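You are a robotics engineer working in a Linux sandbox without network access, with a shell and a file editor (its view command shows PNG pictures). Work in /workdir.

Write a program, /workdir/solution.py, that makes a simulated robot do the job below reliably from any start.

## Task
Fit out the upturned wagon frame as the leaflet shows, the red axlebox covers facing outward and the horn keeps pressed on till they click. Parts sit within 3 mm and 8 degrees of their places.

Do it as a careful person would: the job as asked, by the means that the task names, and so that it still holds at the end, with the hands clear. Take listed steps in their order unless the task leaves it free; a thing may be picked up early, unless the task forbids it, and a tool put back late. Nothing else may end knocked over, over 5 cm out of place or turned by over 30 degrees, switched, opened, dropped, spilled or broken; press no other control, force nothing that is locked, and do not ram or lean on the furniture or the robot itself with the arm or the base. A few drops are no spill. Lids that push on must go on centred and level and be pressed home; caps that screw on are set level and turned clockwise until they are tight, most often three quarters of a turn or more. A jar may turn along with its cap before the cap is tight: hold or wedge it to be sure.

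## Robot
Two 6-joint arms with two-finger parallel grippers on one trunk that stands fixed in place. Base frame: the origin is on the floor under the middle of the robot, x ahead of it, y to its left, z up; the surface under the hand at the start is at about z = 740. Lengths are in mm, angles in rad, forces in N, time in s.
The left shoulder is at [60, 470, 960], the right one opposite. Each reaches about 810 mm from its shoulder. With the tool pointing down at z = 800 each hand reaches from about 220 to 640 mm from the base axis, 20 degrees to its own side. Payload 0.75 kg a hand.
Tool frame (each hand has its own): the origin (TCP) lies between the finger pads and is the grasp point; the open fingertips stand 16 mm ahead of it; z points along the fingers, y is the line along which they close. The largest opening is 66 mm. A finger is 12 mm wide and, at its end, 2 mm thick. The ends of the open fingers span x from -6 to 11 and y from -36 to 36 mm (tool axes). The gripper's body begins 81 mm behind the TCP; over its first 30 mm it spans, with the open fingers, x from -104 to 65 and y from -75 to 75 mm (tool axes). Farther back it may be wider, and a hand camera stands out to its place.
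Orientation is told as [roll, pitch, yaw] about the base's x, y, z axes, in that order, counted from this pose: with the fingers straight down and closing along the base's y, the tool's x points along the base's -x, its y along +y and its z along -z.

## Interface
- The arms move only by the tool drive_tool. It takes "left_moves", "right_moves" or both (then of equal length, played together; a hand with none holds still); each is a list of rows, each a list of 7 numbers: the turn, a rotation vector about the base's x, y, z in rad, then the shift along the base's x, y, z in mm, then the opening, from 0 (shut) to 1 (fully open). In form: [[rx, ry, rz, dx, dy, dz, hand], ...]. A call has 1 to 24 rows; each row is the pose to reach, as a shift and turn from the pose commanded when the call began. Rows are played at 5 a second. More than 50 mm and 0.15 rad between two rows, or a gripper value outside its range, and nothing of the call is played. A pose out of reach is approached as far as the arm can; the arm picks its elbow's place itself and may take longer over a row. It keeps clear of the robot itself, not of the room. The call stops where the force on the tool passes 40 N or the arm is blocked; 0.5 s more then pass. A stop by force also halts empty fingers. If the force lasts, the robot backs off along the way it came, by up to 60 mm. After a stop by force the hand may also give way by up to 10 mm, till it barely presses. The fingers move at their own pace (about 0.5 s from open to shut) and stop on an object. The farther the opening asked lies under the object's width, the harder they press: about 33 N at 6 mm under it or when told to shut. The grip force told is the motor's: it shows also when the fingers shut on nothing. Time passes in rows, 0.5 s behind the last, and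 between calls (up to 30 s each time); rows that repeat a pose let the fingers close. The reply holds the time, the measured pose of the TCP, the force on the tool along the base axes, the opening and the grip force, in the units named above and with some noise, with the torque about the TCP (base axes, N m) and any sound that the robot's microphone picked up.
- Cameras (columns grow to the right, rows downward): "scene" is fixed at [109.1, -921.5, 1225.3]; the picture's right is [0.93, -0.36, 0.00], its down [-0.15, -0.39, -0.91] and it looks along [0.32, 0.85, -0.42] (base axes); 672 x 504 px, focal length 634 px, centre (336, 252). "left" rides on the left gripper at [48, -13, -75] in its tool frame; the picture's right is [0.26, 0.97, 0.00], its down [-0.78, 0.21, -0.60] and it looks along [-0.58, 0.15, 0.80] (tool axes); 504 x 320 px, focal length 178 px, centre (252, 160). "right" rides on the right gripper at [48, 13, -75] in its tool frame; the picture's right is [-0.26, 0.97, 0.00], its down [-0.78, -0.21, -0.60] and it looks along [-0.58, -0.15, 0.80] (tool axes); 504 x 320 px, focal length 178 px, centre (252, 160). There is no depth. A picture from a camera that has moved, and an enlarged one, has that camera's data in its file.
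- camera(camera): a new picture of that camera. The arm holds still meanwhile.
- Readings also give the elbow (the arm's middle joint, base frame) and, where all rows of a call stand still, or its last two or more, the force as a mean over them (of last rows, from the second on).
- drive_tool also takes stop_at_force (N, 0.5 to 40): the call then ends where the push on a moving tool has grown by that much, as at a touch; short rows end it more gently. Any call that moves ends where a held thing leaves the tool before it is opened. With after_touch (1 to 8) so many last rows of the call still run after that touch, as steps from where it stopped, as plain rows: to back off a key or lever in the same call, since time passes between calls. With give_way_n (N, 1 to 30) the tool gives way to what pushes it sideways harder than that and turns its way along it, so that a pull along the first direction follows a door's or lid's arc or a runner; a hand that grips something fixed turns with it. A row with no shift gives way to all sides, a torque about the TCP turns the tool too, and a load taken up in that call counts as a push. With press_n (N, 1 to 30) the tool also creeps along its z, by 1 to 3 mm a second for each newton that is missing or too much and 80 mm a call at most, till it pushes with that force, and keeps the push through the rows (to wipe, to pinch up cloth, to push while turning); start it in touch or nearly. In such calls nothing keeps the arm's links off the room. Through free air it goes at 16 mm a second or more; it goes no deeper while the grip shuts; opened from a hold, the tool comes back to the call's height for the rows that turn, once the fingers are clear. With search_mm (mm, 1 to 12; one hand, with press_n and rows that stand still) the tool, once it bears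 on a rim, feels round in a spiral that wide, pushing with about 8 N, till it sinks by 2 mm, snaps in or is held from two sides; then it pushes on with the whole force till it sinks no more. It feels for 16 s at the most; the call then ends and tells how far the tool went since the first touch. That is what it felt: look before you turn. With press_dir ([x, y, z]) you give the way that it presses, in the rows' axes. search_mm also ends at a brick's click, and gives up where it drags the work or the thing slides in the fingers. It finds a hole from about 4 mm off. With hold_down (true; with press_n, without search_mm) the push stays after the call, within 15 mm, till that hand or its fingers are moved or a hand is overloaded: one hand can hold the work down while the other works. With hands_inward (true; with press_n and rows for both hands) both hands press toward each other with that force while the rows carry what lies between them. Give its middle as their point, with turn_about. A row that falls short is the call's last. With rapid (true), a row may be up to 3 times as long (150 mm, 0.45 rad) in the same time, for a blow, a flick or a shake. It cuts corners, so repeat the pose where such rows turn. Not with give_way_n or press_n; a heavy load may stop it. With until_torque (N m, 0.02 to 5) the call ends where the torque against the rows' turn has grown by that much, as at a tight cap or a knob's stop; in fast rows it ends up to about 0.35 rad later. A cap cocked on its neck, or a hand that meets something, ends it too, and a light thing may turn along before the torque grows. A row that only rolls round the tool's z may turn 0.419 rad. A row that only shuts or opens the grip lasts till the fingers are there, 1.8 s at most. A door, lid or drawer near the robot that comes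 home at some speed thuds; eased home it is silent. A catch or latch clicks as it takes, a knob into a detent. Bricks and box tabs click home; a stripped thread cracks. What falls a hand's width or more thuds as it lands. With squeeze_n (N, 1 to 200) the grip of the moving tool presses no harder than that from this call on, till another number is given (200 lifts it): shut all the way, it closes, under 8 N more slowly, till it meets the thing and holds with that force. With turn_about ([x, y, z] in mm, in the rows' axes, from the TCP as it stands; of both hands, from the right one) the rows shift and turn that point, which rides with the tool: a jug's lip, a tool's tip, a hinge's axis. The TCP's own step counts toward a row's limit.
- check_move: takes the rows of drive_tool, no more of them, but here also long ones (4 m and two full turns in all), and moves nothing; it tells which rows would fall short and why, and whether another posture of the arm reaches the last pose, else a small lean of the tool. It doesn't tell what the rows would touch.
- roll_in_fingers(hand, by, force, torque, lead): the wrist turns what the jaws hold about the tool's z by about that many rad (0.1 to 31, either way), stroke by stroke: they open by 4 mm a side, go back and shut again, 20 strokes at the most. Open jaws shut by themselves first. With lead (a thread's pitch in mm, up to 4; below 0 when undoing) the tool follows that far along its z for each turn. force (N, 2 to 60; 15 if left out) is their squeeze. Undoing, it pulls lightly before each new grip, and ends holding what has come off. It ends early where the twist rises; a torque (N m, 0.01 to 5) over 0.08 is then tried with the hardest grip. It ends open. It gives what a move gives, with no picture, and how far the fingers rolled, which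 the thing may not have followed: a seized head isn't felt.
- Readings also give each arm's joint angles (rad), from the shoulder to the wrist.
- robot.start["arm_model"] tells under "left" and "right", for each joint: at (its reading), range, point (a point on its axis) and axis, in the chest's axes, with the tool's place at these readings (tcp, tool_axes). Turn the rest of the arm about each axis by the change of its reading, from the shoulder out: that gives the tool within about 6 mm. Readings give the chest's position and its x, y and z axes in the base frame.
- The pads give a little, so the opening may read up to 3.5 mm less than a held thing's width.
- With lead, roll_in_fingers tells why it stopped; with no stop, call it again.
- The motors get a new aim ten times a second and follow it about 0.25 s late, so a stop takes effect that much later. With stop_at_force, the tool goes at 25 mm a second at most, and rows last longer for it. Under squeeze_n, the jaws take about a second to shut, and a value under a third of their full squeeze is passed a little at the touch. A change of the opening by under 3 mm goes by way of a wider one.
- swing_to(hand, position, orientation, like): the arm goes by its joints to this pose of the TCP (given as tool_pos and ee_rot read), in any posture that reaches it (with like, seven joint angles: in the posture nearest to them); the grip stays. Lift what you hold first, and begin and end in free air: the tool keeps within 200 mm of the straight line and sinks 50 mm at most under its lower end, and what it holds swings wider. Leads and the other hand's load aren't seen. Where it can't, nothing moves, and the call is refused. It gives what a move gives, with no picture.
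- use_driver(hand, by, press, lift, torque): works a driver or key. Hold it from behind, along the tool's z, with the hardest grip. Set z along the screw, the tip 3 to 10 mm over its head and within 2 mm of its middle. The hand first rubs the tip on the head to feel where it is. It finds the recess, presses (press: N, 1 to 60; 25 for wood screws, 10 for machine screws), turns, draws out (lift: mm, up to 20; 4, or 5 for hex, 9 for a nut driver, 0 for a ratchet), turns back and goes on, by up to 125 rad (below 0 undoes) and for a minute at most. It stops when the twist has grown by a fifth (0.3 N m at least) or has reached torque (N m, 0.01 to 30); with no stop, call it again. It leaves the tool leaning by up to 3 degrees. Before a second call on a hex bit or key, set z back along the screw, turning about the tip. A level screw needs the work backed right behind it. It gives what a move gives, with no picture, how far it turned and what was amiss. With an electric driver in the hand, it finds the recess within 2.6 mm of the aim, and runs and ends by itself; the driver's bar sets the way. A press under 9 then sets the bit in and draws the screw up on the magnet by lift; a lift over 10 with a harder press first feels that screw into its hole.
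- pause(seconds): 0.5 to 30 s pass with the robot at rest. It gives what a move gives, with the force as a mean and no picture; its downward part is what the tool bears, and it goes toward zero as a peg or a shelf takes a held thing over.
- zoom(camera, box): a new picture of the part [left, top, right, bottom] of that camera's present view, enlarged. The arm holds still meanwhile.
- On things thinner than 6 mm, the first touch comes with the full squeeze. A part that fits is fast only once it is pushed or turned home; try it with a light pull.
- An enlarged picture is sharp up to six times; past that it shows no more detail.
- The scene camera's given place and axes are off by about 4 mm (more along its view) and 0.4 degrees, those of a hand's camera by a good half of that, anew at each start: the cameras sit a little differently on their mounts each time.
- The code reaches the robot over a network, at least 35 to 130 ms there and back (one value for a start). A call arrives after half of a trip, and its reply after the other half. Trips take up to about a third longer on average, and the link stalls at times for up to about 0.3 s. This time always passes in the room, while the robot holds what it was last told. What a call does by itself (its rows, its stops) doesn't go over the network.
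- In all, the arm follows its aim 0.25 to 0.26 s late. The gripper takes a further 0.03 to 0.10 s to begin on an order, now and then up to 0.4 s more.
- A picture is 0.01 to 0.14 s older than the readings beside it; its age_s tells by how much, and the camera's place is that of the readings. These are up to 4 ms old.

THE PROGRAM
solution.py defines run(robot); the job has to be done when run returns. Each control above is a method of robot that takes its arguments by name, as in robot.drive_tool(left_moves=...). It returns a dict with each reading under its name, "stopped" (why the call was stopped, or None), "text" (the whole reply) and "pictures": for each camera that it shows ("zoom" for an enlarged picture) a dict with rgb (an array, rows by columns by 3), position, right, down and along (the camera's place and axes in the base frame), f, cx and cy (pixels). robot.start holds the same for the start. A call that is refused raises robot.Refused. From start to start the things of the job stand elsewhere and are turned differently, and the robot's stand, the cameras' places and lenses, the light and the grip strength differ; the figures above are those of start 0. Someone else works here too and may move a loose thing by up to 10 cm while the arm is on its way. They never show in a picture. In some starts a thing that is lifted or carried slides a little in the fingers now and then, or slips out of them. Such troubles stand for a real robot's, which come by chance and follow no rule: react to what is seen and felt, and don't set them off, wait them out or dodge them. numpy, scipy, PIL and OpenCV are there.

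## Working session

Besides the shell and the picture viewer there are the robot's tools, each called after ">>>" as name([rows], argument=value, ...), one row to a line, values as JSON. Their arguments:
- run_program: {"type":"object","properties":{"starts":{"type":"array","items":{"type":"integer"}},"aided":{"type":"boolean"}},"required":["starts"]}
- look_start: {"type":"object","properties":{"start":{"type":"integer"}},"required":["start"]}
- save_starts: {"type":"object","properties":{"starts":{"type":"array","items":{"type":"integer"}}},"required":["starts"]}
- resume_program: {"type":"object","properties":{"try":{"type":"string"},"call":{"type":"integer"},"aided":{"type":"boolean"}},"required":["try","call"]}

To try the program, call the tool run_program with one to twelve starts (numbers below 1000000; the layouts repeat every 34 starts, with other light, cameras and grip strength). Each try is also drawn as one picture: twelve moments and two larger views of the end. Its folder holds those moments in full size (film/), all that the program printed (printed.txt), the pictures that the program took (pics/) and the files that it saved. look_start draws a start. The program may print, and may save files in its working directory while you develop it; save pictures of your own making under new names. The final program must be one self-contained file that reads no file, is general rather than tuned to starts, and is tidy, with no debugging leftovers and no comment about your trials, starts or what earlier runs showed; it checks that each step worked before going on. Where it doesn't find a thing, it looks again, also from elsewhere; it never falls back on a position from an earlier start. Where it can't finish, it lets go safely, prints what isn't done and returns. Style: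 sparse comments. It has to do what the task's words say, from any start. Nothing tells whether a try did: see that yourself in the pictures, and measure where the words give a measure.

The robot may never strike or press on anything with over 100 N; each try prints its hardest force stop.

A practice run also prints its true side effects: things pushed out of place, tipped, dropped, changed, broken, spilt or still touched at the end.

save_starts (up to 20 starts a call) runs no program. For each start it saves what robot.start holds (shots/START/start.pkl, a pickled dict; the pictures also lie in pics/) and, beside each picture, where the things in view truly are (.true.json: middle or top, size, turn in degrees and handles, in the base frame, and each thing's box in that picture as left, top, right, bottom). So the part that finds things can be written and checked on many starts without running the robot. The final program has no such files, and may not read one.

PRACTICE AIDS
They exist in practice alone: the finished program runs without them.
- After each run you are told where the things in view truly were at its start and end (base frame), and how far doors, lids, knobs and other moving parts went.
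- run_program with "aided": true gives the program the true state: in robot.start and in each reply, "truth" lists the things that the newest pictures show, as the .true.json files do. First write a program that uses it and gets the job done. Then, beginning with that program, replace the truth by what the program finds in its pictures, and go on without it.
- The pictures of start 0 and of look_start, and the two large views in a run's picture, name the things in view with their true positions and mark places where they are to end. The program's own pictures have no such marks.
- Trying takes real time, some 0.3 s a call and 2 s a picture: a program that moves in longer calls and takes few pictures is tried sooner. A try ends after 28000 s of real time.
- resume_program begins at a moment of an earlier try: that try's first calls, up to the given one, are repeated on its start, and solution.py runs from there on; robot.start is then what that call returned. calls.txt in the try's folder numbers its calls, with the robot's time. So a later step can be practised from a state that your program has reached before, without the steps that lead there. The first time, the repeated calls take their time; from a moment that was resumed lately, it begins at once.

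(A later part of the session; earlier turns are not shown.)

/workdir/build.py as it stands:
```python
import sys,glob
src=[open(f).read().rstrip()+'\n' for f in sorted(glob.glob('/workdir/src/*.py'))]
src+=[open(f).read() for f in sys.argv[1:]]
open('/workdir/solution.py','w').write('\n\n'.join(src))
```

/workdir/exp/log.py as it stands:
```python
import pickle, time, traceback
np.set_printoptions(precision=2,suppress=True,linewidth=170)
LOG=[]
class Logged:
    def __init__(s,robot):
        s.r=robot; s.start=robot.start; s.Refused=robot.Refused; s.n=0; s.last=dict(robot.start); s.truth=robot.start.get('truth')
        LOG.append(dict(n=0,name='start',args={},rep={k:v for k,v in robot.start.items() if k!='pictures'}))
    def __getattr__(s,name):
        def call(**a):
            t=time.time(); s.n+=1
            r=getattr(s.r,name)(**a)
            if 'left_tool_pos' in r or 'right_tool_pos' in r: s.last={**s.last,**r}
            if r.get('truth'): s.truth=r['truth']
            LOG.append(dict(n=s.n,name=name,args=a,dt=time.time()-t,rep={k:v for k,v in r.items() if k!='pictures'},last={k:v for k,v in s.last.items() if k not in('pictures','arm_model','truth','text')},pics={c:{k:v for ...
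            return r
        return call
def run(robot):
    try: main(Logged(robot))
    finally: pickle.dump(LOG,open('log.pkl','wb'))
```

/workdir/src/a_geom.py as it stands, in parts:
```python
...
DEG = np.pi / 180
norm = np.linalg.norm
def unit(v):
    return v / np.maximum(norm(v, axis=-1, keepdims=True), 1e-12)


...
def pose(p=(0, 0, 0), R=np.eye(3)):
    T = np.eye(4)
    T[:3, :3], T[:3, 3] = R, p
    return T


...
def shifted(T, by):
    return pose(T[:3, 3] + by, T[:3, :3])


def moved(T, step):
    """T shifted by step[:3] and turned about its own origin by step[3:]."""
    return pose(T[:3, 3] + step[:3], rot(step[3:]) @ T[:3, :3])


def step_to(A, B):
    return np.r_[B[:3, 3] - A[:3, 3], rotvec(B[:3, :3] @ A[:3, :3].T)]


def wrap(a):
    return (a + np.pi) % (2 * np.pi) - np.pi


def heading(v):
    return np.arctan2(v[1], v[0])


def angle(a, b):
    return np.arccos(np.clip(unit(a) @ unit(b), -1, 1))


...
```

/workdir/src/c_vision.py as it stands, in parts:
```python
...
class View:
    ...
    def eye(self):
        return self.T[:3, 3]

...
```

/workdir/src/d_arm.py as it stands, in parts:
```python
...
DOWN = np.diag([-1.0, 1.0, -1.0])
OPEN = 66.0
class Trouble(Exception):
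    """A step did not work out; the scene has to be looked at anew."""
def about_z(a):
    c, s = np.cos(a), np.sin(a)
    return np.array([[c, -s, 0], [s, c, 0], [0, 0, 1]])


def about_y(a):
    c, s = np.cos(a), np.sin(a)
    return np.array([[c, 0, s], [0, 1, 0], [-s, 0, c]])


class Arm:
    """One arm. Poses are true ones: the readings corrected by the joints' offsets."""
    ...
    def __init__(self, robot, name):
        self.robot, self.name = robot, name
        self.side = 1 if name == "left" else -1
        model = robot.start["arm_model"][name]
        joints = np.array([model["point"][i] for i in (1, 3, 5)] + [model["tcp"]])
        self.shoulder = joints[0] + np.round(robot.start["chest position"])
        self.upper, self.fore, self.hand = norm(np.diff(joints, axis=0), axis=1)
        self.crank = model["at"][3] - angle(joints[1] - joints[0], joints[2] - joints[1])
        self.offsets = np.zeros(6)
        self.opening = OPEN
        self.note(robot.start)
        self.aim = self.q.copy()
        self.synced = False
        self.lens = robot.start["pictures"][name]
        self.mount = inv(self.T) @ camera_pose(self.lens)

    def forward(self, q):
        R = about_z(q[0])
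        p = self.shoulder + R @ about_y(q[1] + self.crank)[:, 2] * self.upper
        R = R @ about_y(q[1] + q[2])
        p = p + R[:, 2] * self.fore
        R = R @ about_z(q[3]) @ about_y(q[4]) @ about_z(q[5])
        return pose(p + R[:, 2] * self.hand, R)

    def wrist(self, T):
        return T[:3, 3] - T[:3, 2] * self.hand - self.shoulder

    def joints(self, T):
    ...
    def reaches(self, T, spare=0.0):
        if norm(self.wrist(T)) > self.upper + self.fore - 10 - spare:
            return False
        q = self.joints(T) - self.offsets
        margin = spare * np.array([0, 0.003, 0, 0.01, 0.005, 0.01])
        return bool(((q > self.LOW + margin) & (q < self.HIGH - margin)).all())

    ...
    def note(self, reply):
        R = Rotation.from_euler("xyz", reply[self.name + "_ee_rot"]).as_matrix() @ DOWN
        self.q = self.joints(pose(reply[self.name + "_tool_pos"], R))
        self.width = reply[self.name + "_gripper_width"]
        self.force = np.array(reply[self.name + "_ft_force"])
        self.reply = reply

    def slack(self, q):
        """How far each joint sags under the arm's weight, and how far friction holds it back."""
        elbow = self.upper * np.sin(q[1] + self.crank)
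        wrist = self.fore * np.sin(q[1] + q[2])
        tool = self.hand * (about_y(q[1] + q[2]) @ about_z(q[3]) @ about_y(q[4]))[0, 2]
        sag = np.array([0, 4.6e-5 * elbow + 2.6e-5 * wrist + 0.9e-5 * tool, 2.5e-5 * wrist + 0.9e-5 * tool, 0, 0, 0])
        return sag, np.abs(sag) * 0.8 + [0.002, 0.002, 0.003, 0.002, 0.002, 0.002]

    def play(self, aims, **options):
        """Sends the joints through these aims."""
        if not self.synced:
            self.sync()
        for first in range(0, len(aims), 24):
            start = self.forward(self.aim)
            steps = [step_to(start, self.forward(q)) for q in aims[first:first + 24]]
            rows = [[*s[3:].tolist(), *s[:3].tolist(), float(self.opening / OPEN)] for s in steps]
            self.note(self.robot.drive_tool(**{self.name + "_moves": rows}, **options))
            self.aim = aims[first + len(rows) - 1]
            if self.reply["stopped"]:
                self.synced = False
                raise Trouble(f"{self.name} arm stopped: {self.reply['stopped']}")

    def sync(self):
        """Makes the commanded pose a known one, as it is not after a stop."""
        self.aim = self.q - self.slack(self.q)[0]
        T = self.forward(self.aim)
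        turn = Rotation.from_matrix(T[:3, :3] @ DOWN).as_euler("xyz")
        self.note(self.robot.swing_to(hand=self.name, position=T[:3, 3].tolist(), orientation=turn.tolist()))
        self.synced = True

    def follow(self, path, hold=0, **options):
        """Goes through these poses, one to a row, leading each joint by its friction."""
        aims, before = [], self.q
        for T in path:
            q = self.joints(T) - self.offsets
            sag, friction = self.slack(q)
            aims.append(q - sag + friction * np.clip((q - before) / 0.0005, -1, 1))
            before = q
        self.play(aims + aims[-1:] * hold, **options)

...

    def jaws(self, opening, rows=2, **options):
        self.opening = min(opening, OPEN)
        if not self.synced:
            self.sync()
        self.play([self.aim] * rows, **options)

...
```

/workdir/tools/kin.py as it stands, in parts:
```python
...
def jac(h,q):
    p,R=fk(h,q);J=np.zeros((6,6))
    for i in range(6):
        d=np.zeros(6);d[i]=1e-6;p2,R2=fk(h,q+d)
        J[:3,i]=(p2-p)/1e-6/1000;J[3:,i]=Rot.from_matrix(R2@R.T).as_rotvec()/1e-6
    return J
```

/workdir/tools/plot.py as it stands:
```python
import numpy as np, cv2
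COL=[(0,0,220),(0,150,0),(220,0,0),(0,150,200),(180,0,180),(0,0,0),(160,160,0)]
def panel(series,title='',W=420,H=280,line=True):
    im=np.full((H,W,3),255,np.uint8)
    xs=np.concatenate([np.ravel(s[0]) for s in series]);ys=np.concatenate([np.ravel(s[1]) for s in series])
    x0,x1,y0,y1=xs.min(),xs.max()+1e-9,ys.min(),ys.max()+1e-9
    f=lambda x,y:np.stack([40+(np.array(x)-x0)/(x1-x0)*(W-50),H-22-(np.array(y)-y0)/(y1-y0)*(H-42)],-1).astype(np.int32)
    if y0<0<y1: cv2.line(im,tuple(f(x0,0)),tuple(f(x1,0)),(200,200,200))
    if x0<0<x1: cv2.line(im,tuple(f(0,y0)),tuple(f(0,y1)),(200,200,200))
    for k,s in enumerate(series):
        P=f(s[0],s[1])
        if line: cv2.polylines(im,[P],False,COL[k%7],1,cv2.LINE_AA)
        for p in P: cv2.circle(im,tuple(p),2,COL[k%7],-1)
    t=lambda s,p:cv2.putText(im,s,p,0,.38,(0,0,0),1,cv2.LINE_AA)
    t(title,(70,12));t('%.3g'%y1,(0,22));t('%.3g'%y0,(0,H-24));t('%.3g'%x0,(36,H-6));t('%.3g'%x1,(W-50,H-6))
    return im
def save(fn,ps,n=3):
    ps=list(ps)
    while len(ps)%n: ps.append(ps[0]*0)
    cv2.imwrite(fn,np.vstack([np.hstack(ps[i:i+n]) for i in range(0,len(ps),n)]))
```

```bash
cd /workdir && cat > exp/e6.py <<'E'
def main(r):
    A=Arm(r,'right'); D=[]
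    q0=A.joints(pose((400,-130,880),DOWN))
    def swing(q):
        T=A.forward(q);A.aim=q;A.synced=True
        A.note(r.swing_to(hand=A.name,position=T[:3,3].tolist(),orientation=Rotation.from_matrix(T[:3,:3]@DOWN).as_euler('xyz').tolist()))
    S=np.array([.5,1,-1,.5,.5,.5])*1e-3
    def rec(tag): D.append((tag,A.aim-q0,A.q-q0,A.reply['time_s']))
    for tag,step,n in [('s.5',.5,24),('s4',4,16),('d.2',.2,24),('d.6',.6,24),('d2',2,20),('m2',2,14),('f2',2,14)]:
        swing(q0-60*S);swing(q0)
        for i in range(1,n+1):
            q=q0+S*step*i
            if tag[0]=='s': swing(q)
            elif tag[0]=='d': A.play([q])
            elif tag[0]=='f': A.play([q],stop_at_force=30)
            else: A.play([q0+S*step*(i-1+k/5) for k in range(1,6)])
            rec(tag)
    for i in range(20): A.play([A.aim]);rec('still')
    pickle.dump((D,q0),open('D.pkl','wb'))
E
python build.py exp/log.py exp/e6.py
```

```text
(no output)
```

>>> run_program(starts=[5], aided=true)

```text
start 5: the program ran to its end; ended at 151 s after 170 calls; force stops 0; side effects: none; picture: runs/008_start5/film.png
truly, at the start (base frame, mm): wagon frame middle [535.0, 32.0, 774.0], turned -9.0 degrees; axle spring middle [638.0, -132.0, 749.0], turned 91.0 degrees; axlebox middle [504.0, -521.0, 750.0], turned -31.0 degrees; buffer middle [391.0, 315.0, 762.0], turned 4.0 degrees; axle spring middle [363.0, -5.0, 749.0], turned -9.0 degrees; axlebox middle [617.0, -313.0, 760.0], turned 38.0 degrees; buffer middle [398.0, 220.0, 762.0], turned 4.0 degrees; axle spring middle [634.0, -416.0, 759.0], turned 7.0 degrees; axlebox middle [703.0, -338.0, 750.0], turned -42.0 degrees; buffer middle [448.0, 333.0, 762.0], turned -176.0 degrees; axle spring middle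 [484.0, -272.0, 759.0], turned 158.0 degrees; axlebox middle [659.0, -223.0, 750.0], turned -63.0 degrees; buffer middle [455.0, 238.0, 762.0], turned -176.0 degrees; wheelset middle [575.0, 335.0, 781.0], turned -86.0 degrees; wheelset middle [582.0, 236.0, 781.0], turned -86.0 degrees; brake cylinder middle [579.0, -443.0, 771.0], turned -70.0 degrees
truly, at the end (base frame, mm): wagon frame middle [535.0, 32.0, 774.0], turned -9.0 degrees; axle spring middle [638.0, -132.0, 749.0], turned 91.0 degrees; axlebox middle [504.0, -521.0, 750.0], turned -31.0 degrees; buffer middle [391.0, 315.0, 762.0], turned 4.0 degrees; axle spring middle [363.0, -5.0, 749.0], turned -9.0 degrees; axlebox middle [617.0, -313.0, 760.0], turned 38.0 degrees; buffer middle [398.0, 220.0, 762.0], turned 4.0 degrees; axle spring middle [634.0, -416.0, 759.0], turned 7.0 degrees; axlebox middle [703.0, -338.0, 750.0], turned -42.0 degrees; buffer middle [448.0, 333.0, 762.0], turned -176.0 degrees; axle spring middle [484.0, -272.0, 759.0], turned 158.0 degrees; axlebox middle [659.0, -223.0, 750.0], turned -63.0 degrees; buffer middle [455.0, 238.0, 762.0], turned -176.0 degrees; wheelset middle [575.0, 335.0, 781.0], turned -86.0 degrees; wheelset middle [582.0, 236.0, 781.0], turned -86.0 degrees; brake cylinder middle [579.0, -443.0, 771.0], turned -70.0 degrees
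```

```bash
cd /workdir && cat > tmp/t3.py <<'E'
exec(open('tools/dev.py').read())
from plot import *
import kin
D,q0=pickle.load(open(sorted(glob.glob('runs/*_start5/D.pkl'))[-1],'rb'))
ps=[]
J=kin.jac('right',q0)
for tag in dict.fromkeys(d[0] for d in D):
    E=[d for d in D if d[0]==tag]; lag=np.array([d[1]-d[2] for d in E])*1e3
    ps.append(panel([(np.arange(len(E)),lag[:,k]) for k in range(6)],tag+' dt %.2f'%np.diff([d[3] for d in E]).mean()))
    c=(lag-lag.mean(0))@J.T
    ps.append(panel([(np.arange(len(E)),c[:,k]) for k in range(3)],tag+' xyz'))
save('tmp/p.png',ps,4)
E
python tmp/t3.py
```

```text
(no output)
```

View /workdir/tmp/p.png

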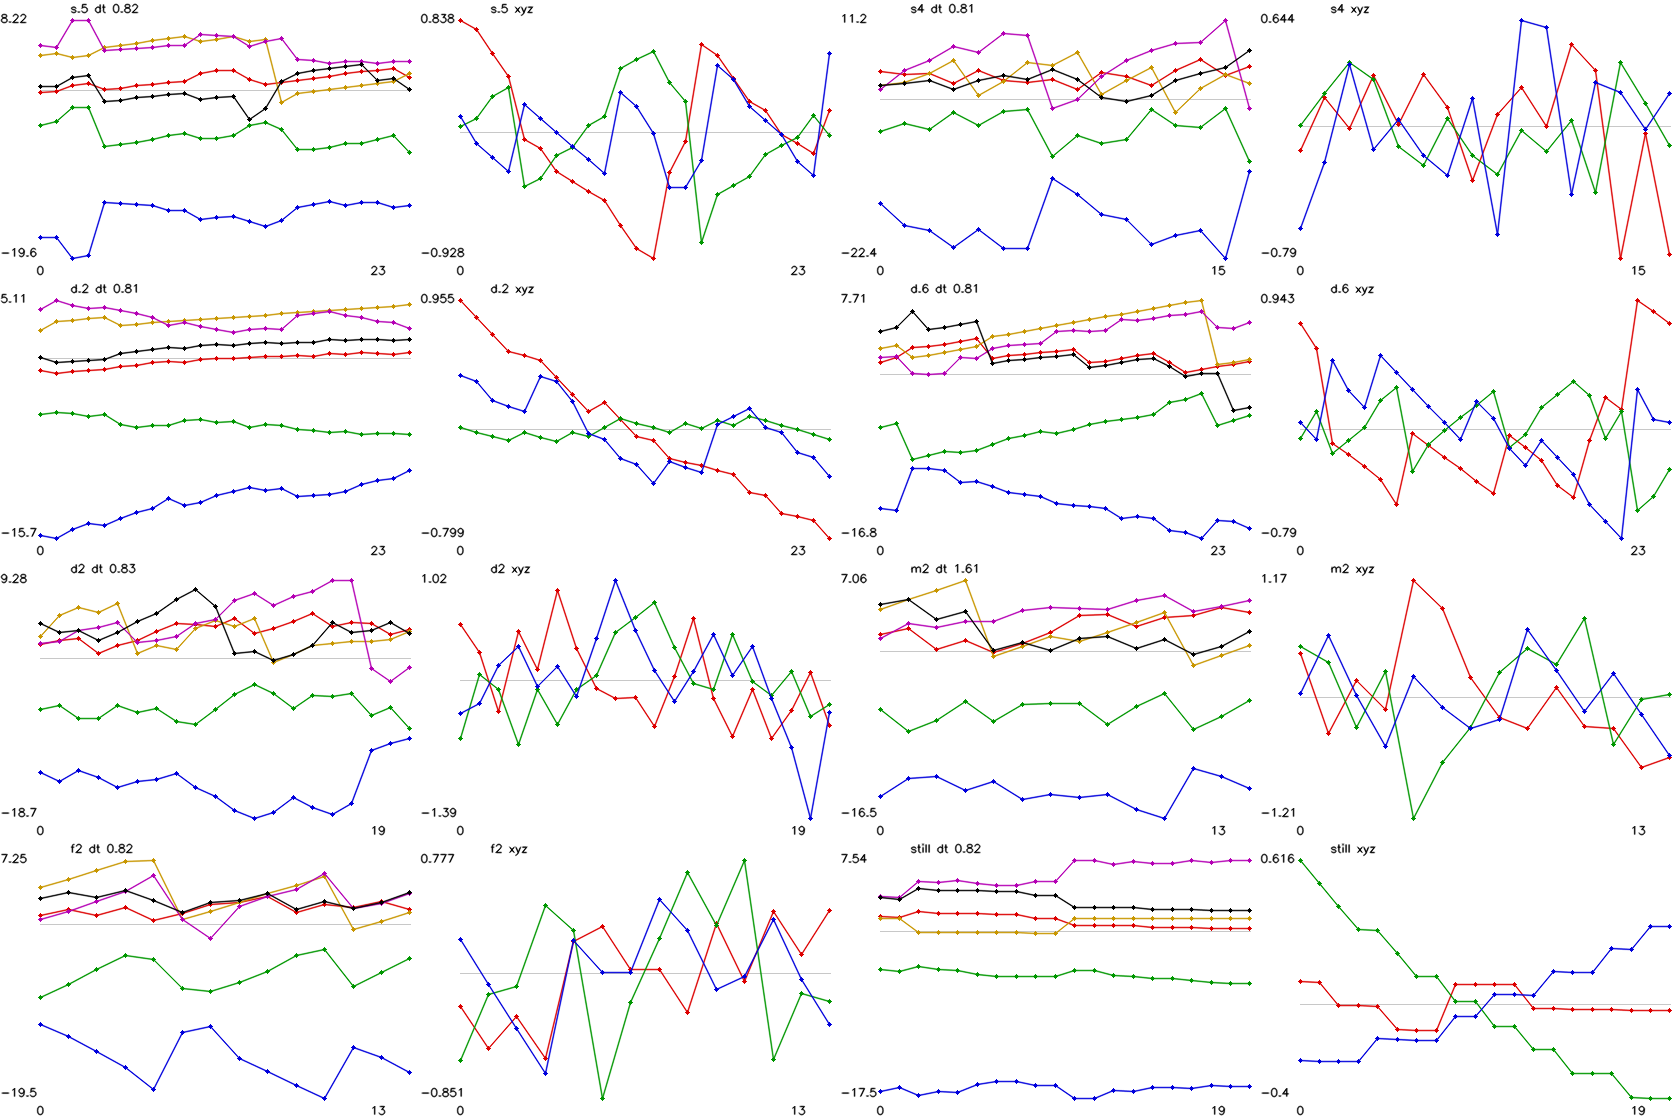

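```bash
cd /workdir && cat > tmp/t2.py <<'E'
exec(open('tools/dev.py').read())
class R: pass
r=R(); r.start=pickle.load(open('shots/5/start.pkl','rb')); a=Arm(r,'right')
L=pickle.load(open('runs/008_start5/log.pkl','rb'))
np.set_printoptions(precision=1)
for l in L[1:]:
    if l['name']=='swing_to': C=pose(l['args']['position'],Rotation.from_euler('xyz',l['args']['orientation']).as_matrix()@DOWN)
    elif l['name']=='drive_tool':
        w=np.array(l['args']['right_moves'][-1]); C=moved(C,np.r_[w[3:6],w[:3]])
    a.note(l['rep']); c=a.joints(C); jr=np.delete(l['rep']['right_joint angles'],2)
    if 98<=l['n']<=118 or 158<l['n']<164: print(l['n'],C[:3,3],l['rep']['right_tool_pos'],Rotation.from_matrix(C[:3,:3]@DOWN).as_euler('xyz')*1e3,np.array(l['rep']['right_ee_rot'])*1e3,(jr*1e3).round().astype(int),(a.q-jr)*1e3)
E
python tmp/t2.py
```

```text
98 [ 400. -130.  880.] [397.1, -134.0, 872.9] [-0.  0.  0.] [-14.  12.   3.] [ 785  531 1438   -2 1192  780] [-0.6 -0.9  0.4  0.4 -0.6  1.9]
99 [ 399.7 -129.3  879.6] [397.6, -133.3, 873.1] [-0.1  1.4 -0.4] [-14.  12.   3.] [ 785  532 1433   -2 1196  782] [-0.3  0.6  0.5  0.4 -2.1  0.2]
100 [ 399.4 -128.7  879.2] [397.6, -133.3, 872.6] [-0.1  2.7 -0.7] [-16.  12.   2.] [ 785  534 1431   -2 1196  784] [ 0.3  0.1  1.6 -1.1 -1.3  0.3]
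101 [ 399.1 -128.   878.8] [397.9, -132.5, 871.8] [-0.2  4.1 -1.1] [-16.  12.   2.] [ 785  538 1429   -2 1196  784] [ 1.  -0.3  0.3 -1.1 -1.6  1.1]
102 [ 398.8 -127.4  878.4] [396.8, -131.3, 871.2] [-0.2  5.5 -1.5] [-16.  14.   2.] [ 789  539 1428   -2 1196  787] [-0.2  0.6  0.1  0.5 -0.9  0.2]
103 [ 398.5 -126.7  878. ] [396.9, -131.2, 871.2] [-0.3  6.8 -1.8] [-16.  14.   2.] [ 789  539 1428   -2 1196  787] [-0.2  1.1 -0.7  0.5 -0.6  0.2]
104 [ 398.2 -126.1  877.6] [395.8, -130.2, 870.6] [-0.3  8.2 -2.2] [-14.  21.   0.] [ 789  543 1424    7 1199  785] [ 0.2 -0.   0.5 -1.6 -0.2  2. ]
105 [ 397.9 -125.4  877.2] [396.1, -129.9, 870.5] [-0.4  9.6 -2.5] [-14.  21.   0.] [ 789  545 1422    7 1199  785] [ 0.2 -0.5  0.3 -1.6  0.6  2. ]
106 [ 397.6 -124.8  876.8] [396.2, -129.4, 869.5] [-0.5 10.9 -2.9] [-14.  23.   0.] [ 789  548 1421    7 1199  785] [ 0.2  0.1 -1.4 -0.1  1.1  1.4]
107 [ 397.3 -124.1  876.3] [396.0, -129.2, 868.5] [-0.6 12.3 -3.3] [-16.  23.   2.] [ 791  550 1419    7 1199  785] [-0.6  0.3  0.3 -1.6  0.5  1.2]
108 [ 397.  -123.5  875.9] [395.7, -128.7, 868.6] [-0.6 13.7 -3.6] [-16.  23.   0.] [ 791  550 1419    7 1199  787] [ 0.5  0.7 -0.7 -1.5  1.1  2.3]
109 [ 396.7 -122.8  875.5] [395.7, -128.2, 868.6] [-0.7 15.  -4. ] [-14.  23.  -7.] [ 792  552 1417    7 1199  794] [-0.4 -1.1  1.   0.2 -0.2  1.7]
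110 [ 396.4 -122.2  875.1] [394.9, -127.1, 868.5] [-0.8 16.4 -4.3] [-14.  23.  -5.] [ 794  552 1417    7 1201  798] [ 0.4 -0.3 -0.2  0.2 -1.9 -1.5]
111 [ 396.1 -121.5  874.7] [394.0, -126.1, 867.8] [-0.9 17.8 -4.7] [-12.  29.  -9.] [ 794  555 1414   14 1201  796] [ 0.8 -0.3  0.3 -0.5  0.4  2.6]
112 [ 395.8 -120.9  874.3] [394.5, -125.4, 867.0] [-1.  19.1 -5.1] [-12.  29.  -9.] [ 794  559 1408   14 1203  796] [ 1.  -0.5  2.5 -0.5 -1.6  2.8]
113 [ 395.5 -120.2  873.9] [394.6, -125.3, 867.0] [-1.1 20.5 -5.4] [-12.  29.  -9.] [ 794  559 1408   14 1203  796] [ 1.  -0.   1.7 -0.5 -1.2  2.8]
114 [ 395.2 -119.6  873.5] [393.8, -124.2, 866.3] [-1.2 21.9 -5.8] [-12.  30.  -5.] [ 798  562 1408   14 1203  796] [-0.4 -0.9  0.4  0.2 -1.4  1.1]
115 [ 394.9 -119.   873.1] [394.0, -123.4, 866.4] [-1.3 23.2 -6.1] [-11.  30.  -7.] [ 798  562 1405   14 1203  798] [ 0.1  0.8  0.1  1.  -0.5  1.3]
116 [ 394.6 -118.3  872.6] [393.4, -123.0, 866.5] [-1.4 24.6 -6.5] [-16.  36.  -7.] [ 799  567 1395   17 1216  798] [ 0.2  0.3  2.  -1.1 -2.2  2.1]
117 [ 394.3 -117.7  872.2] [392.7, -121.9, 866.8] [-1.5 26.  -6.8] [-16.  37.  -5.] [ 801  569 1393   17 1218  799] [ 0.5 -0.6  1.  -0.3 -1.6  1.2]
118 [ 393.9 -117.   871.8] [392.9, -121.4, 865.3] [-1.6 27.3 -7.2] [-17.  38.  -7.] [ 803  574 1389   17 1218  801] [-1.1 -1.1  2.5 -0.2 -2.2  1.4]
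159 [ 395.8 -120.9  874.3] [393.2, -124.5, 867.6] [-1.  19.1 -5.1] [-12.  30.  -3.] [ 798  557 1410   14 1204  796] [ 0.   0.3  0.3  0.1 -0.6 -0.4]
160 [ 395.8 -120.9  874.3] [393.2, -124.5, 867.6] [-1.  19.1 -5.1] [-12.  30.  -3.] [ 798  557 1410   14 1204  796] [ 0.   0.3  0.3  0.1 -0.6 -0.4]
161 [ 395.8 -120.9  874.3] [393.2, -124.4, 867.5] [-1.  19.1 -5.1] [-12.  28.  -3.] [ 798  557 1410   14 1204  796] [ 0.8 -0.2  1.6 -1.4 -2.7  0.9]
162 [ 395.8 -120.9  874.3] [393.2, -124.4, 867.5] [-1.  19.1 -5.1] [-12.  28.  -3.] [ 798  559 1410   14 1204  796] [ 0.8 -2.2  1.6 -1.4 -2.7  0.9]
163 [ 395.8 -120.9  874.3] [393.3, -124.3, 867.5] [-1.  19.1 -5.1] [-12.  28.  -3.] [ 798  559 1410   14 1204  796] [ 0.8 -1.7  0.8 -1.4 -2.4  0.9]
```

```bash
cd /workdir
cat > tmp/t4.py <<'E'
exec(open('tools/dev.py').read())
import kin
from plot import *
ps=[]
for run in('006_start1','006_start6'):
  D,q0=pickle.load(open(f'runs/{run}/D.pkl','rb'))
  S={}
  for h in('left','right'):
    lag=np.array([d['ds'][-1]-d[h] for d in D]);tau=np.array([kin.jac(h,q0[h]+d[h]).T@d[h+'_w'] for d in D])
    print(run,h,[np.round([1/np.polyfit(tau[:,k],lag[:,k],1)[0],np.polyfit(tau[:,k],lag[:,k],1)[1]*1e3,np.corrcoef(tau[:,k],lag[:,k])[0,1]],2).tolist() for k in range(6)]);S[h]=lag,tau
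  for k in range(6): ps.append(panel([(S[h][0][:,k]*1e3,S[h][1][:,k]) for h in S],f'q{k}',300,220,line=False))
save('tmp/p.png',ps,6)
E
python tmp/t4.py
```

```text
006_start1 left [[-183.52, 0.38, -0.33], [-536.81, -15.33, -0.13], [-401.38, -6.91, -0.78], [-102.41, -0.05, -0.38], [860.85, -0.65, 0.37], [-48.56, 0.38, -0.2]]
006_start1 right [[-541.89, -0.3, -0.17], [-1846.4, -20.27, -0.05], [-508.06, -8.19, -0.7], [-70.31, 0.13, -0.62], [6383.53, -0.34, 0.07], [-50.09, 0.53, -0.26]]
006_start6 left [[-278.0, 0.09, -0.3], [-392.72, -15.58, -0.19], [-388.65, -7.93, -0.87], [-93.44, -0.38, -0.52], [1543.56, 0.29, 0.24], [-43.58, 0.42, -0.28]]
006_start6 right [[-349.23, -0.41, -0.24], [-348.75, -19.73, -0.22], [-382.69, -7.11, -0.81], [-92.6, 0.1, -0.52], [852.62, 0.24, 0.41], [-28.88, 0.3, -0.39]]
```

View /workdir/tmp/p.png

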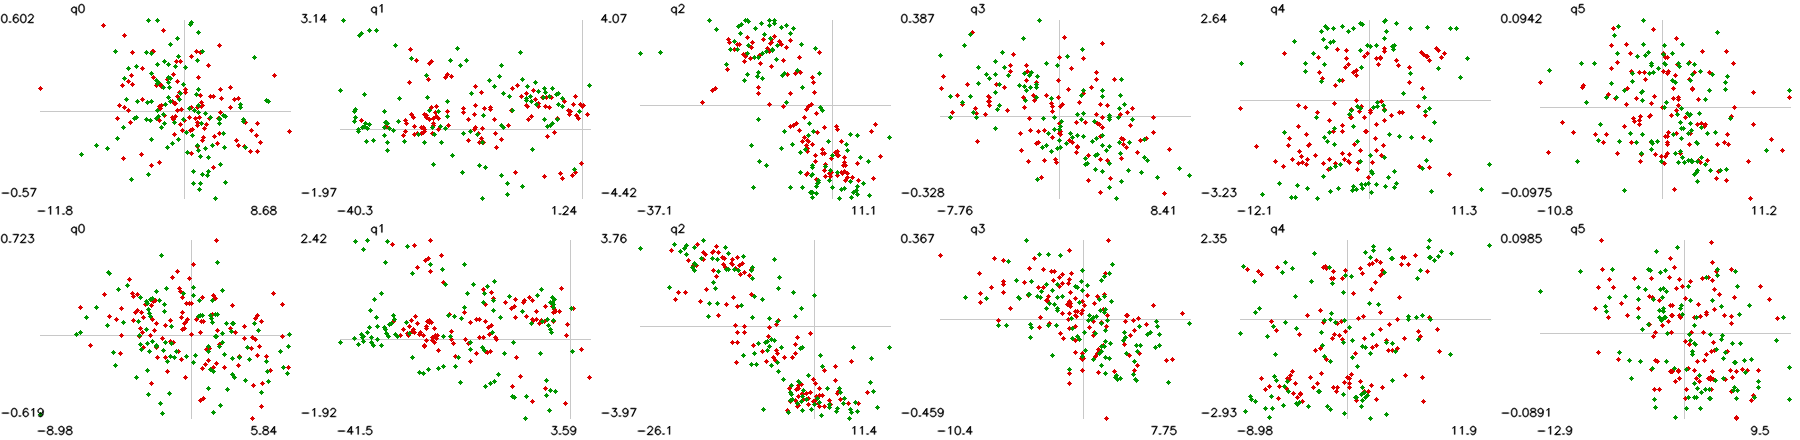

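```bash
cd /workdir && python - <<'E'
s=open('src/d_arm.py').read()
a=s.index('    def slack(self, q):'); b=s.index('    def play(')
s=s[:a]+'''    def lead(self, q, way):
        """What to add to the joints' aims for the arm's weight and for friction along the way they turn."""
        elbow = self.upper * np.sin(q[1] + self.crank)
        wrist = self.fore * np.sin(q[1] + q[2])
        tool = self.hand * (about_y(q[1] + q[2]) @ about_z(q[3]) @ about_y(q[4]))[0, 2]
        sag = 1e-5 * np.array([0, 4.3 * elbow + 3.9 * wrist + 1.3 * tool, 2.6 * wrist + tool, 0, 0, 0])
        friction = 0.53 * np.abs(sag) + [0.002, 0.005, 0.005, 0.003, 0.003, 0.002]
        return way * friction - sag + (self.trim[0] * (1 - way) + self.trim[1] * (1 + way)) / 2

'''+s[b:]
s=s.replace("self.aim = self.q - self.slack(self.q)[0]","self.aim = self.q + self.lead(self.q, 0)")
s=s.replace("        self.opening = OPEN\n","        self.trim = np.zeros((2, 6))\n        self.opening = OPEN\n")
a=s.index('    def follow('); b=s.index('    def jaws(')
s=s[:a]+'''    def follow(self, path, **options):
        """Goes through these poses, one to a row."""
        qs = [self.q] + [self.joints(T) - self.offsets for T in path]
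        self.play([q + self.lead(q, np.clip((q - p) / 0.001, -1, 1)) for p, q in zip(qs, qs[1:])], **options)

    def line(self, goal, mm=20.0, degrees=5.0, **options):
        start = self.T
        step = step_to(start, goal)
        n = int(max(norm(step[:3]) / mm, norm(step[3:]) / (degrees * DEG))) + 1
        self.follow([moved(start, step * (i + 1) / n) for i in range(n)], **options)

    def nearest(self, goal, free):
        """The joint angles that come closest to the goal when only the free joints turn."""
        q, weight = self.q + self.offsets, np.array([1, 1, 0.3, 6, 6, 6])
        for _ in range(2):
            T = self.forward(q)
            J = np.array([step_to(T, self.forward(q + 1e-4 * np.eye(6)[i])) * 1e4 for i in free])
            q[free] += np.linalg.lstsq((J * weight).T, step_to(T, goal) * weight)[0]
        return q - self.offsets, step_to(self.forward(q), goal)

    def ease(self, goal, mm=4.0, height=0.6, lean=1.0, learn=False):
        """A short move. Shoulder and elbow stick, so they stay put where the other joints can do it."""
        for free in ([0, 3, 4, 5], [0, 1, 3, 4, 5], [0, 1, 2, 3, 4, 5]):
            q, miss = self.nearest(goal, free)
            if norm(miss[:2]) < 0.1 and abs(miss[2]) < height and norm(miss[3:]) < lean * DEG:
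                break
        start, turn = self.q, q - self.q
        way = np.sign(turn) * (np.abs(turn) > [0.0003, 0, 0, 0.001, 0.0008, 0.003])
        n = int(norm(goal[:3, 3] - self.T[:3, 3]) / mm) + 1
        self.play([start + turn * (i + 1) / n + self.lead(q, way) for i in range(n)])
        if learn:
            self.trim += np.array([way < 0, way > 0]) * np.clip(q - self.q, -0.006, 0.006) * 0.35

    def settle(self, goal, mm=0.45, height=0.8, lean=1.0, tries=8):
        for _ in range(tries):
            miss = step_to(self.T, goal)
            if norm(miss[:2]) < mm and abs(miss[2]) < height and norm(miss[3:]) < lean * DEG:
                return True
            self.ease(goal, height=0.8 * height, lean=0.8 * lean, learn=True)
        return False

'''+s[b:]
open('src/d_arm.py','w').write(s)
E
cat > exp/e7.py <<'E'
def main(r):
    A=Arm(r,'right'); rng=np.random.default_rng(1); N=[];E0=[];E1=[];E2=[]
    for k in range(14):
        while True:
            tilt=rng.choice([0,0,20,35])*DEG; az=rng.uniform(0,50)*DEG; d=rng.uniform(300,590)+200*np.sin(tilt)
            g=pose(A.shoulder*[1,1,0]+about_z(az)@[d,0,870],about_z(az)@about_y(-tilt)@about_z(rng.uniform(-1.5,1.5))@DOWN)
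            if A.reaches(g,5) and A.reaches(shifted(g,40*Z),5) and g[0,3]<600: break
        A.line(shifted(g,40*Z),35);A.line(g);E0.append(step_to(A.T,g)[:3])
        n=r.n;ok=A.settle(g);n1=r.n-n
        g=shifted(g,rng.normal(size=3)*[1.5,1.5,0]);n=r.n;ok2=A.settle(g);N.append((int(d),n1,r.n-n))
        for i in range(3):
            g=shifted(g,-7*Z);A.ease(g);E1.append(step_to(A.T,g)[:3])
        for i in range(2):
            g=shifted(g,about_z(az+.4)@[0,7,0]);A.ease(g);E2.append(step_to(A.T,g)[:3])
    print(N)
    for E in(E0,E1,E2): print(np.mean(E,0),np.std(E,0),np.abs(E).max(0))
    print(A.trim*1e3)
    A.line(pose((330,-330,1000),DOWN),35)
    A=Arm(r,'left');A.jaws(0)
    g=pose((380,90,790),DOWN);A.line(g,30);A.settle(g)
    for i in range(1,14):
        h=shifted(g,-5*i*Z)
        try: A.follow([h])
        except Trouble as e: print(e);break
        e=step_to(h,A.T)
        if i>4: print(i,e[:3],e[3:]/DEG,A.force)
    A.line(g)
E
python build.py exp/log.py exp/e7.py
```

```text
(no output)
```

>>> run_program(starts=[6], aided=true)

```text
start 6: the program crashed; ended at 27 s after 21 calls; force stops 0; side effects: none; picture: runs/009_start6/film.png
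truly, at the start (base frame, mm): wagon frame middle [535.0, 34.0, 774.0], turned -85.0 degrees; axle spring middle [533.0, -348.0, 759.0], turned 12.0 degrees; axlebox middle [417.0, -398.0, 760.0], turned 79.0 degrees; buffer middle [342.0, 393.0, 762.0], turned 4.0 degrees; axle spring middle [613.0, -227.0, 759.0], turned 79.0 degrees; axlebox middle [464.0, -285.0, 760.0], turned -155.0 degrees; buffer middle [350.0, 299.0, 762.0], turned 4.0 degrees; axle spring middle [300.0, -85.0, 749.0], turned 135.0 degrees; axlebox middle [329.0, -127.0, 750.0], turned -122.0 degrees; buffer middle [399.0, 412.0, 762.0], turned -175.0 degrees; axle spring middle [392.0, -291.0, 759.0], turned -147.0 degrees; axlebox middle [399.0, -79.0, 750.0], turned 16.0 degrees; buffer middle [406.0, 318.0, 762.0], turned -175.0 degrees; wheelset middle [525.0, 416.0, 781.0], turned -86.0 degrees; wheelset middle [533.0, 316.0, 781.0], turned -86.0 degrees; brake cylinder middle [427.0, -196.0, 761.0], turned -166.0 degrees
truly, at the end (base frame, mm): wagon frame middle [535.0, 34.0, 774.0], turned -85.0 degrees; axle spring middle [533.0, -348.0, 759.0], turned 12.0 degrees; axlebox middle [417.0, -398.0, 760.0], turned 79.0 degrees; buffer middle [342.0, 393.0, 762.0], turned 4.0 degrees; axle spring middle [613.0, -227.0, 759.0], turned 79.0 degrees; axlebox middle [464.0, -285.0, 760.0], turned -155.0 degrees; buffer middle [350.0, 299.0, 762.0], turned 4.0 degrees; axle spring middle [300.0, -85.0, 749.0], turned 135.0 degrees; axlebox middle [329.0, -127.0, 750.0], turned -122.0 degrees; buffer middle [399.0, 412.0, 762.0], turned -175.0 degrees; axle spring middle [392.0, -291.0, 759.0], turned -147.0 degrees; axlebox middle [399.0, -79.0, 750.0], turned 16.0 degrees; buffer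 middle [406.0, 318.0, 762.0], turned -175.0 degrees; wheelset middle [525.0, 416.0, 781.0], turned -86.0 degrees; wheelset middle [533.0, 316.0, 781.0], turned -86.0 degrees; brake cylinder middle [427.0, -196.0, 761.0], turned -166.0 degrees
Traceback (most recent call last):
  File "solution.py", line 613, in run
    try: main(Logged(robot))
         ~~~~^^^^^^^^^^^^^^^
  File "solution.py", line 624, in main
    A.line(shifted(g,40*Z),35);A.line(g);E0.append(step_to(A.T,g)[:3])
                               ~~~~~~^^^
  File "solution.py", line 535, in line
    self.follow([moved(start, step * (i + 1) / n) for i in range(n)], **options)
    ~~~~~~~~~~~^^^^^^^^^^^^^^^^^^^^^^^^^^^^^^^^^^^^^^^^^^^^^^^^^^^^^^^^^^^^^^^^^
  File "solution.py", line 529, in follow
    self.play([q + self.lead(q, np.clip((q - p) / 0.001, -1, 1)) for p, q in zip(qs, qs[1:])], **options)
    ~~~~~~~~~^^^^^^^^^^^^^^^^^^^^^^^^^^^^^^^^^^^^^^^^^^^^^^^^^^^^^^^^^^^^^^^^^^^^^^^^^^^^^^^^^^^^^^^^^^^^
  File "solution.py", line 512, in play
    self.note(self.robot.drive_tool(**{self.name + "_moves": rows}, **options))
              ~~~~~~~~~~~~~~~~~~~~~^^^^^^^^^^^^^^^^^^^^^^^^^^^^^^^^^^^^^^^^^^^
  File "solution.py", line 606, in call
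    r=getattr(s.r,name)(**a)
Refused: row 1 steps farther than a row can; nothing moved
```

```bash
cd /workdir && python - <<'E'
import pickle,numpy as np
L=pickle.load(open('runs/009_start6/log.pkl','rb'))
for l in L[-3:]: print(l['n'],np.round(l['args']['right_moves'][-1],2),len(l['args']['right_moves']),l['rep']['right_tool_pos'],l['rep']['right_joint angles'],l['rep']['time_s'])
print(L[-1]['rep']['text'][:200])
s=open('src/d_arm.py').read()
a=s.index('    def play('); b=s.index('    def sync(')
s=s[:a]+'''    def play(self, aims, **options):
        """Sends the joints through these aims."""
        if not self.synced:
            self.sync()
        queue = []
        for p, q in zip([self.aim] + aims, aims):
            step = step_to(self.forward(p), self.forward(q))
            queue += list(np.linspace(p, q, 2 + int(max(norm(step[:3]) / 42, norm(step[3:]) / 0.13)))[1:])
        while queue:
            batch, queue = queue[:24], queue[24:]
            steps = [step_to(self.forward(self.aim), self.forward(q)) for q in batch]
            rows = [[*s[3:].tolist(), *s[:3].tolist(), float(self.opening / OPEN)] for s in steps]
            self.note(self.robot.drive_tool(**{self.name + "_moves": rows}, **options))
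            self.aim = batch[-1]
            if self.reply["stopped"]:
                self.synced = False
                raise Trouble(f"{self.name} arm {self.reply['stopped']}")

'''+s[b:]
open('src/d_arm.py','w').write(s)
E
python build.py exp/log.py exp/e7.py
```

```text
18 [ 0.02 -0.01 -0.01 -8.77  2.11  2.64  1.  ] 2 [279.2, -213.2, 849.2] [0.864, 0.176, 0.0, 2.107, 0.0, 0.862, -1.311] 21.1
19 [-3.7000e-01 -1.8000e-01  2.0500e+00  1.9425e+02 -5.1130e+01  3.9940e+01
  1.0000e+00] 24 [432.4, -252.7, 883.0] [0.63, 0.29, 0.0, 1.824, -0.286, 0.895, -3.06] 25.8
20 [-1.700e-01 -8.000e-02  9.400e-01  8.650e+01 -2.423e+01  2.103e+01
  1.000e+00] 11 [434.1, -253.0, 883.0] [0.63, 0.291, 0.0, 1.822, -0.293, 0.894, -3.061] 26.6
time_s: 26.6
left_tool_pos: [341.3, 87.1, 999.9]
left_ee_rot: [0.014, 0.011, -0.004]
left_ft_force: [-0.1, 1.3, 0.7]
left_ft_torque: [-0.02, 0.0, 0.0]
left_gripper_width: 66.0
left_gripper_force: 0.0
```

>>> run_program(starts=[6], aided=true)

```text
start 6: the program crashed; ended at 33 s after 23 calls; force stops 0; side effects: none; picture: runs/010_start6/film.png
truly, at the start (base frame, mm): wagon frame middle [535.0, 34.0, 774.0], turned -85.0 degrees; axle spring middle [533.0, -348.0, 759.0], turned 12.0 degrees; axlebox middle [417.0, -398.0, 760.0], turned 79.0 degrees; buffer middle [342.0, 393.0, 762.0], turned 4.0 degrees; axle spring middle [613.0, -227.0, 759.0], turned 79.0 degrees; axlebox middle [464.0, -285.0, 760.0], turned -155.0 degrees; buffer middle [350.0, 299.0, 762.0], turned 4.0 degrees; axle spring middle [300.0, -85.0, 749.0], turned 135.0 degrees; axlebox middle [329.0, -127.0, 750.0], turned -122.0 degrees; buffer middle [399.0, 412.0, 762.0], turned -175.0 degrees; axle spring middle [392.0, -291.0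, 759.0], turned -147.0 degrees; axlebox middle [399.0, -79.0, 750.0], turned 16.0 degrees; buffer middle [406.0, 318.0, 762.0], turned -175.0 degrees; wheelset middle [525.0, 416.0, 781.0], turned -86.0 degrees; wheelset middle [533.0, 316.0, 781.0], turned -86.0 degrees; brake cylinder middle [427.0, -196.0, 761.0], turned -166.0 degrees
truly, at the end (base frame, mm): wagon frame middle [535.0, 34.0, 774.0], turned -85.0 degrees; axle spring middle [533.0, -348.0, 759.0], turned 12.0 degrees; axlebox middle [417.0, -398.0, 760.0], turned 79.0 degrees; buffer middle [342.0, 393.0, 762.0], turned 4.0 degrees; axle spring middle [613.0, -227.0, 759.0], turned 79.0 degrees; axlebox middle [464.0, -285.0, 760.0], turned -155.0 degrees; buffer middle [350.0, 299.0, 762.0], turned 4.0 degrees; axle spring middle [300.0, -85.0, 749.0], turned 135.0 degrees; axlebox middle [329.0, -127.0, 750.0], turned -122.0 degrees; buffer middle [399.0, 412.0, 762.0], turned -175.0 degrees; axle spring middle [392.0, -291.0, 759.0], turned -147.0 degrees; axlebox middle [399.0, -79.0, 750.0], turned 16.0 degrees; buffer middle [406.0, 318.0, 762.0], turned -175.0 degrees; wheelset middle [525.0, 416.0, 781.0], turned -86.0 degrees; wheelset middle [533.0, 316.0, 781.0], turned -86.0 degrees; brake cylinder middle [427.0, -196.0, 761.0], turned -166.0 degrees
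Traceback (most recent call last):
  File "solution.py", line 617, in run
    try: main(Logged(robot))
         ~~~~^^^^^^^^^^^^^^^
  File "solution.py", line 629, in main
    n=r.n;ok=A.settle(g);n1=r.n-n
             ~~~~~~~~^^^
  File "solution.py", line 568, in settle
    self.ease(goal, height=0.8 * height, lean=0.8 * lean, learn=True)
    ~~~~~~~~~^^^^^^^^^^^^^^^^^^^^^^^^^^^^^^^^^^^^^^^^^^^^^^^^^^^^^^^^
  File "solution.py", line 559, in ease
    self.play([start + turn * (i + 1) / n + self.lead(q, way) for i in range(n)])
    ~~~~~~~~~^^^^^^^^^^^^^^^^^^^^^^^^^^^^^^^^^^^^^^^^^^^^^^^^^^^^^^^^^^^^^^^^^^^^
  File "solution.py", line 516, in play
    self.note(self.robot.drive_tool(**{self.name + "_moves": rows}, **options))
              ~~~~~~~~~~~~~~~~~~~~~^^^^^^^^^^^^^^^^^^^^^^^^^^^^^^^^^^^^^^^^^^^
  File "solution.py", line 610, in call
    r=getattr(s.r,name)(**a)
Refused: row 1 steps farther than a row can; nothing moved
```

```bash
cd /workdir && python - <<'E'
import pickle,numpy as np
L=pickle.load(open('runs/009_start6/log.pkl','rb'))
print({k:v for k,v in L[-2]['rep'].items() if k not in L[-3]['rep']}, L[-2]['rep']['text'][-400:])
s=open('src/d_arm.py').read()
a=s.index('    def follow('); b=s.index('    def nearest(')
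s=s[:a]+'''    def path(self, start, goal, mm=20.0, degrees=5.0):
        """Joint angles along a straight line; the last joint turns the way its limits allow."""
        first, last = self.joints(start)[5], self.joints(goal)[5]
        a, b = start[:3, 2], goal[:3, 2]
        step = np.r_[goal[:3, 3] - start[:3, 3], unit(np.cross(a, b)) * angle(a, b)]
        roll = last - first - wrap(heading(self.wrist(goal)) - heading(self.wrist(start)))
        n = int(max(norm(step[:3]) / mm, np.hypot(angle(a, b), roll) / (degrees * DEG))) + 1
        return [np.r_[self.joints(moved(start, step * t))[:5], first + (last - first) * t] - self.offsets
                for t in np.arange(1, n + 1) / n]

    def follow(self, path, **options):
        self.play([q + self.lead(q, np.clip((q - p) / 0.001, -1, 1)) for p, q in zip([self.q] + path, path)], **options)

    def line(self, goal, mm=20.0, degrees=5.0, **options):
        self.follow(self.path(self.T, goal, mm, degrees), **options)

'''+s[b:]
open('src/d_arm.py','w').write(s)
s=open('exp/e7.py').read().replace('A.follow([h])','A.follow([A.joints(h)])');open('exp/e7.py','w').write(s)
E
python build.py exp/log.py exp/e7.py
```

```text
{'right hand out of reach, approached as far as the arm can': 'row 20 (row 20: joint 6 at its end (1 is at the shoulder); short by 5.0 mm and 0.052 rad)'} ngles: [0.63, 0.29, 0.0, 1.824, -0.286, 0.895, -3.06]
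right_elbow: [175.1, -386.0, 1231.0]
right hand out of reach, approached as far as the arm can: row 20 (row 20: joint 6 at its end (1 is at the shoulder); short by 5.0 mm and 0.052 rad)
right joints allow a turn about the tool's z of: [6.109, 0.0]
chest position: [-0.1, 0.1, 960.1]
chest axes: [[1.0, 0.0, 0.0], [0.0, 1.0, 0.0], [0.0, 0.0, 1.0]]
```

>>> run_program(starts=[6], aided=true)

```text
start 6: the program ran to its end; ended at 266 s after 239 calls; force stops 1, the hardest at 44 N; side effects: none; picture: runs/011_start6/film.png
truly, at the start (base frame, mm): wagon frame middle [535.0, 34.0, 774.0], turned -85.0 degrees; axle spring middle [533.0, -348.0, 759.0], turned 12.0 degrees; axlebox middle [417.0, -398.0, 760.0], turned 79.0 degrees; buffer middle [342.0, 393.0, 762.0], turned 4.0 degrees; axle spring middle [613.0, -227.0, 759.0], turned 79.0 degrees; axlebox middle [464.0, -285.0, 760.0], turned -155.0 degrees; buffer middle [350.0, 299.0, 762.0], turned 4.0 degrees; axle spring middle [300.0, -85.0, 749.0], turned 135.0 degrees; axlebox middle [329.0, -127.0, 750.0], turned -122.0 degrees; buffer middle [399.0, 412.0, 762.0], turned -175.0 degrees; axle spring middle [392.0, -291.0, 759.0], turned -147.0 degrees; axlebox middle [399.0, -79.0, 750.0], turned 16.0 degrees; buffer middle [406.0, 318.0, 762.0], turned -175.0 degrees; wheelset middle [525.0, 416.0, 781.0], turned -86.0 degrees; wheelset middle [533.0, 316.0, 781.0], turned -86.0 degrees; brake cylinder middle [427.0, -196.0, 761.0], turned -166.0 degrees
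truly, at the end (base frame, mm): wagon frame middle [535.0, 34.0, 774.0], turned -85.0 degrees; axle spring middle [533.0, -348.0, 759.0], turned 12.0 degrees; axlebox middle [417.0, -398.0, 760.0], turned 79.0 degrees; buffer middle [342.0, 393.0, 762.0], turned 4.0 degrees; axle spring middle [613.0, -227.0, 759.0], turned 79.0 degrees; axlebox middle [464.0, -285.0, 760.0], turned -155.0 degrees; buffer middle [350.0, 299.0, 762.0], turned 4.0 degrees; axle spring middle [300.0, -85.0, 749.0], turned 135.0 degrees; axlebox middle [329.0, -127.0, 750.0], turned -122.0 degrees; buffer middle [399.0, 412.0, 762.0], turned -175.0 degrees; axle spring middle [392.0, -291.0, 759.0], turned -147.0 degrees; axlebox middle [399.0, -79.0, 750.0], turned 16.0 degrees; buffer middle [406.0, 318.0, 762.0], turned -175.0 degrees; wheelset middle [525.0, 416.0, 781.0], turned -86.0 degrees; wheelset middle [533.0, 316.0, 781.0], turned -86.0 degrees; brake cylinder middle [427.0, -196.0, 761.0], turned -166.0 degrees
[(341, 4, 2), (527, 3, 1), (431, 1, 8), (510, 6, 1), (311, 6, 4), (540, 3, 5), (436, 4, 1), (362, 0, 8), (625, 8, 5), (370, 8, 1), (510, 3, 8), (457, 1, 8), (409, 5, 1), (579, 1, 7)]
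[0.15 0.11 0.31] [0.74 0.42 1.26] [1.79 0.99 2.  ]
[-0.46 -0.17 -0.4 ] [0.87 0.67 1.29] [2.72 1.58 3.4 ]
[-0.08 -0.21 -0.61] [0.76 0.82 0.79] [1.54 1.57 2.9 ]
[[-0.83 -2.71  0.42  1.42 -5.43 -1.26]
 [ 1.49 -2.29  1.38 -0.33 -4.32  2.9 ]]
5 [-0.1  0.  -1. ] [ 0.23  0.11 -0.  ] [-7.2  9.8  2.9]
6 [-1.3  0.8 -0.2] [-0.   -0.   -0.06] [ 1.7 -2.3  3.4]
7 [-1.1  0.8 -0.1] [ 0.17  0.17 -0.11] [-9.1  9.9  4.3]
8 [-0.7  0.5  4.8] [ 0.11  0.17 -0.11] [-10.4  13.1  12. ]
9 [-0.5  0.6  9.8] [ 0.29  0.29 -0.  ] [-15.3  17.3  22.6]
10 [-0.5  0.4 14.6] [ 0.29  0.17 -0.  ] [-11.1  12.8  30.7]
left arm stopped in row 1 (left hand): the force on the tool passed its limit at 44 N (the readings are from after the stop); the commanded pose is now the measured one
```

```bash
cd /workdir && cat > exp/e6.py <<'E'
def main(r):
    A=Arm(r,'right'); D=[]
    q0=A.joints(pose((440,-90,880),DOWN))
    def swing(q):
        T=A.forward(q);A.aim=q;A.synced=True
        A.note(r.swing_to(hand=A.name,position=T[:3,3].tolist(),orientation=Rotation.from_matrix(T[:3,:3]@DOWN).as_euler('xyz').tolist()))
    S=np.array([.5,1,-1,.5,.5,.5])*1e-3; E=np.eye(6)
    def rec(tag): D.append((tag,A.aim-q0,A.q-q0,A.reply['time_s']))
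    for tag,w in [('w15',.015),('w50',.05)]:
        swing(q0-60*S);swing(q0)
        for i in range(1,22):
            q=q0+S*2*i; A.play([q+w*E[5],q]); rec(tag)
    for k,st in ((0,.6),(3,1),(4,1),(5,1),(1,.6)):
        swing(q0-60*S);swing(q0)
        for i in range(1,24):
            A.play([q0+E[k]*st*1e-3*i]); rec('only%d'%k)
    pickle.dump((D,q0),open('D.pkl','wb'))
E
python build.py exp/log.py exp/e6.py
```

```text
(no output)
```

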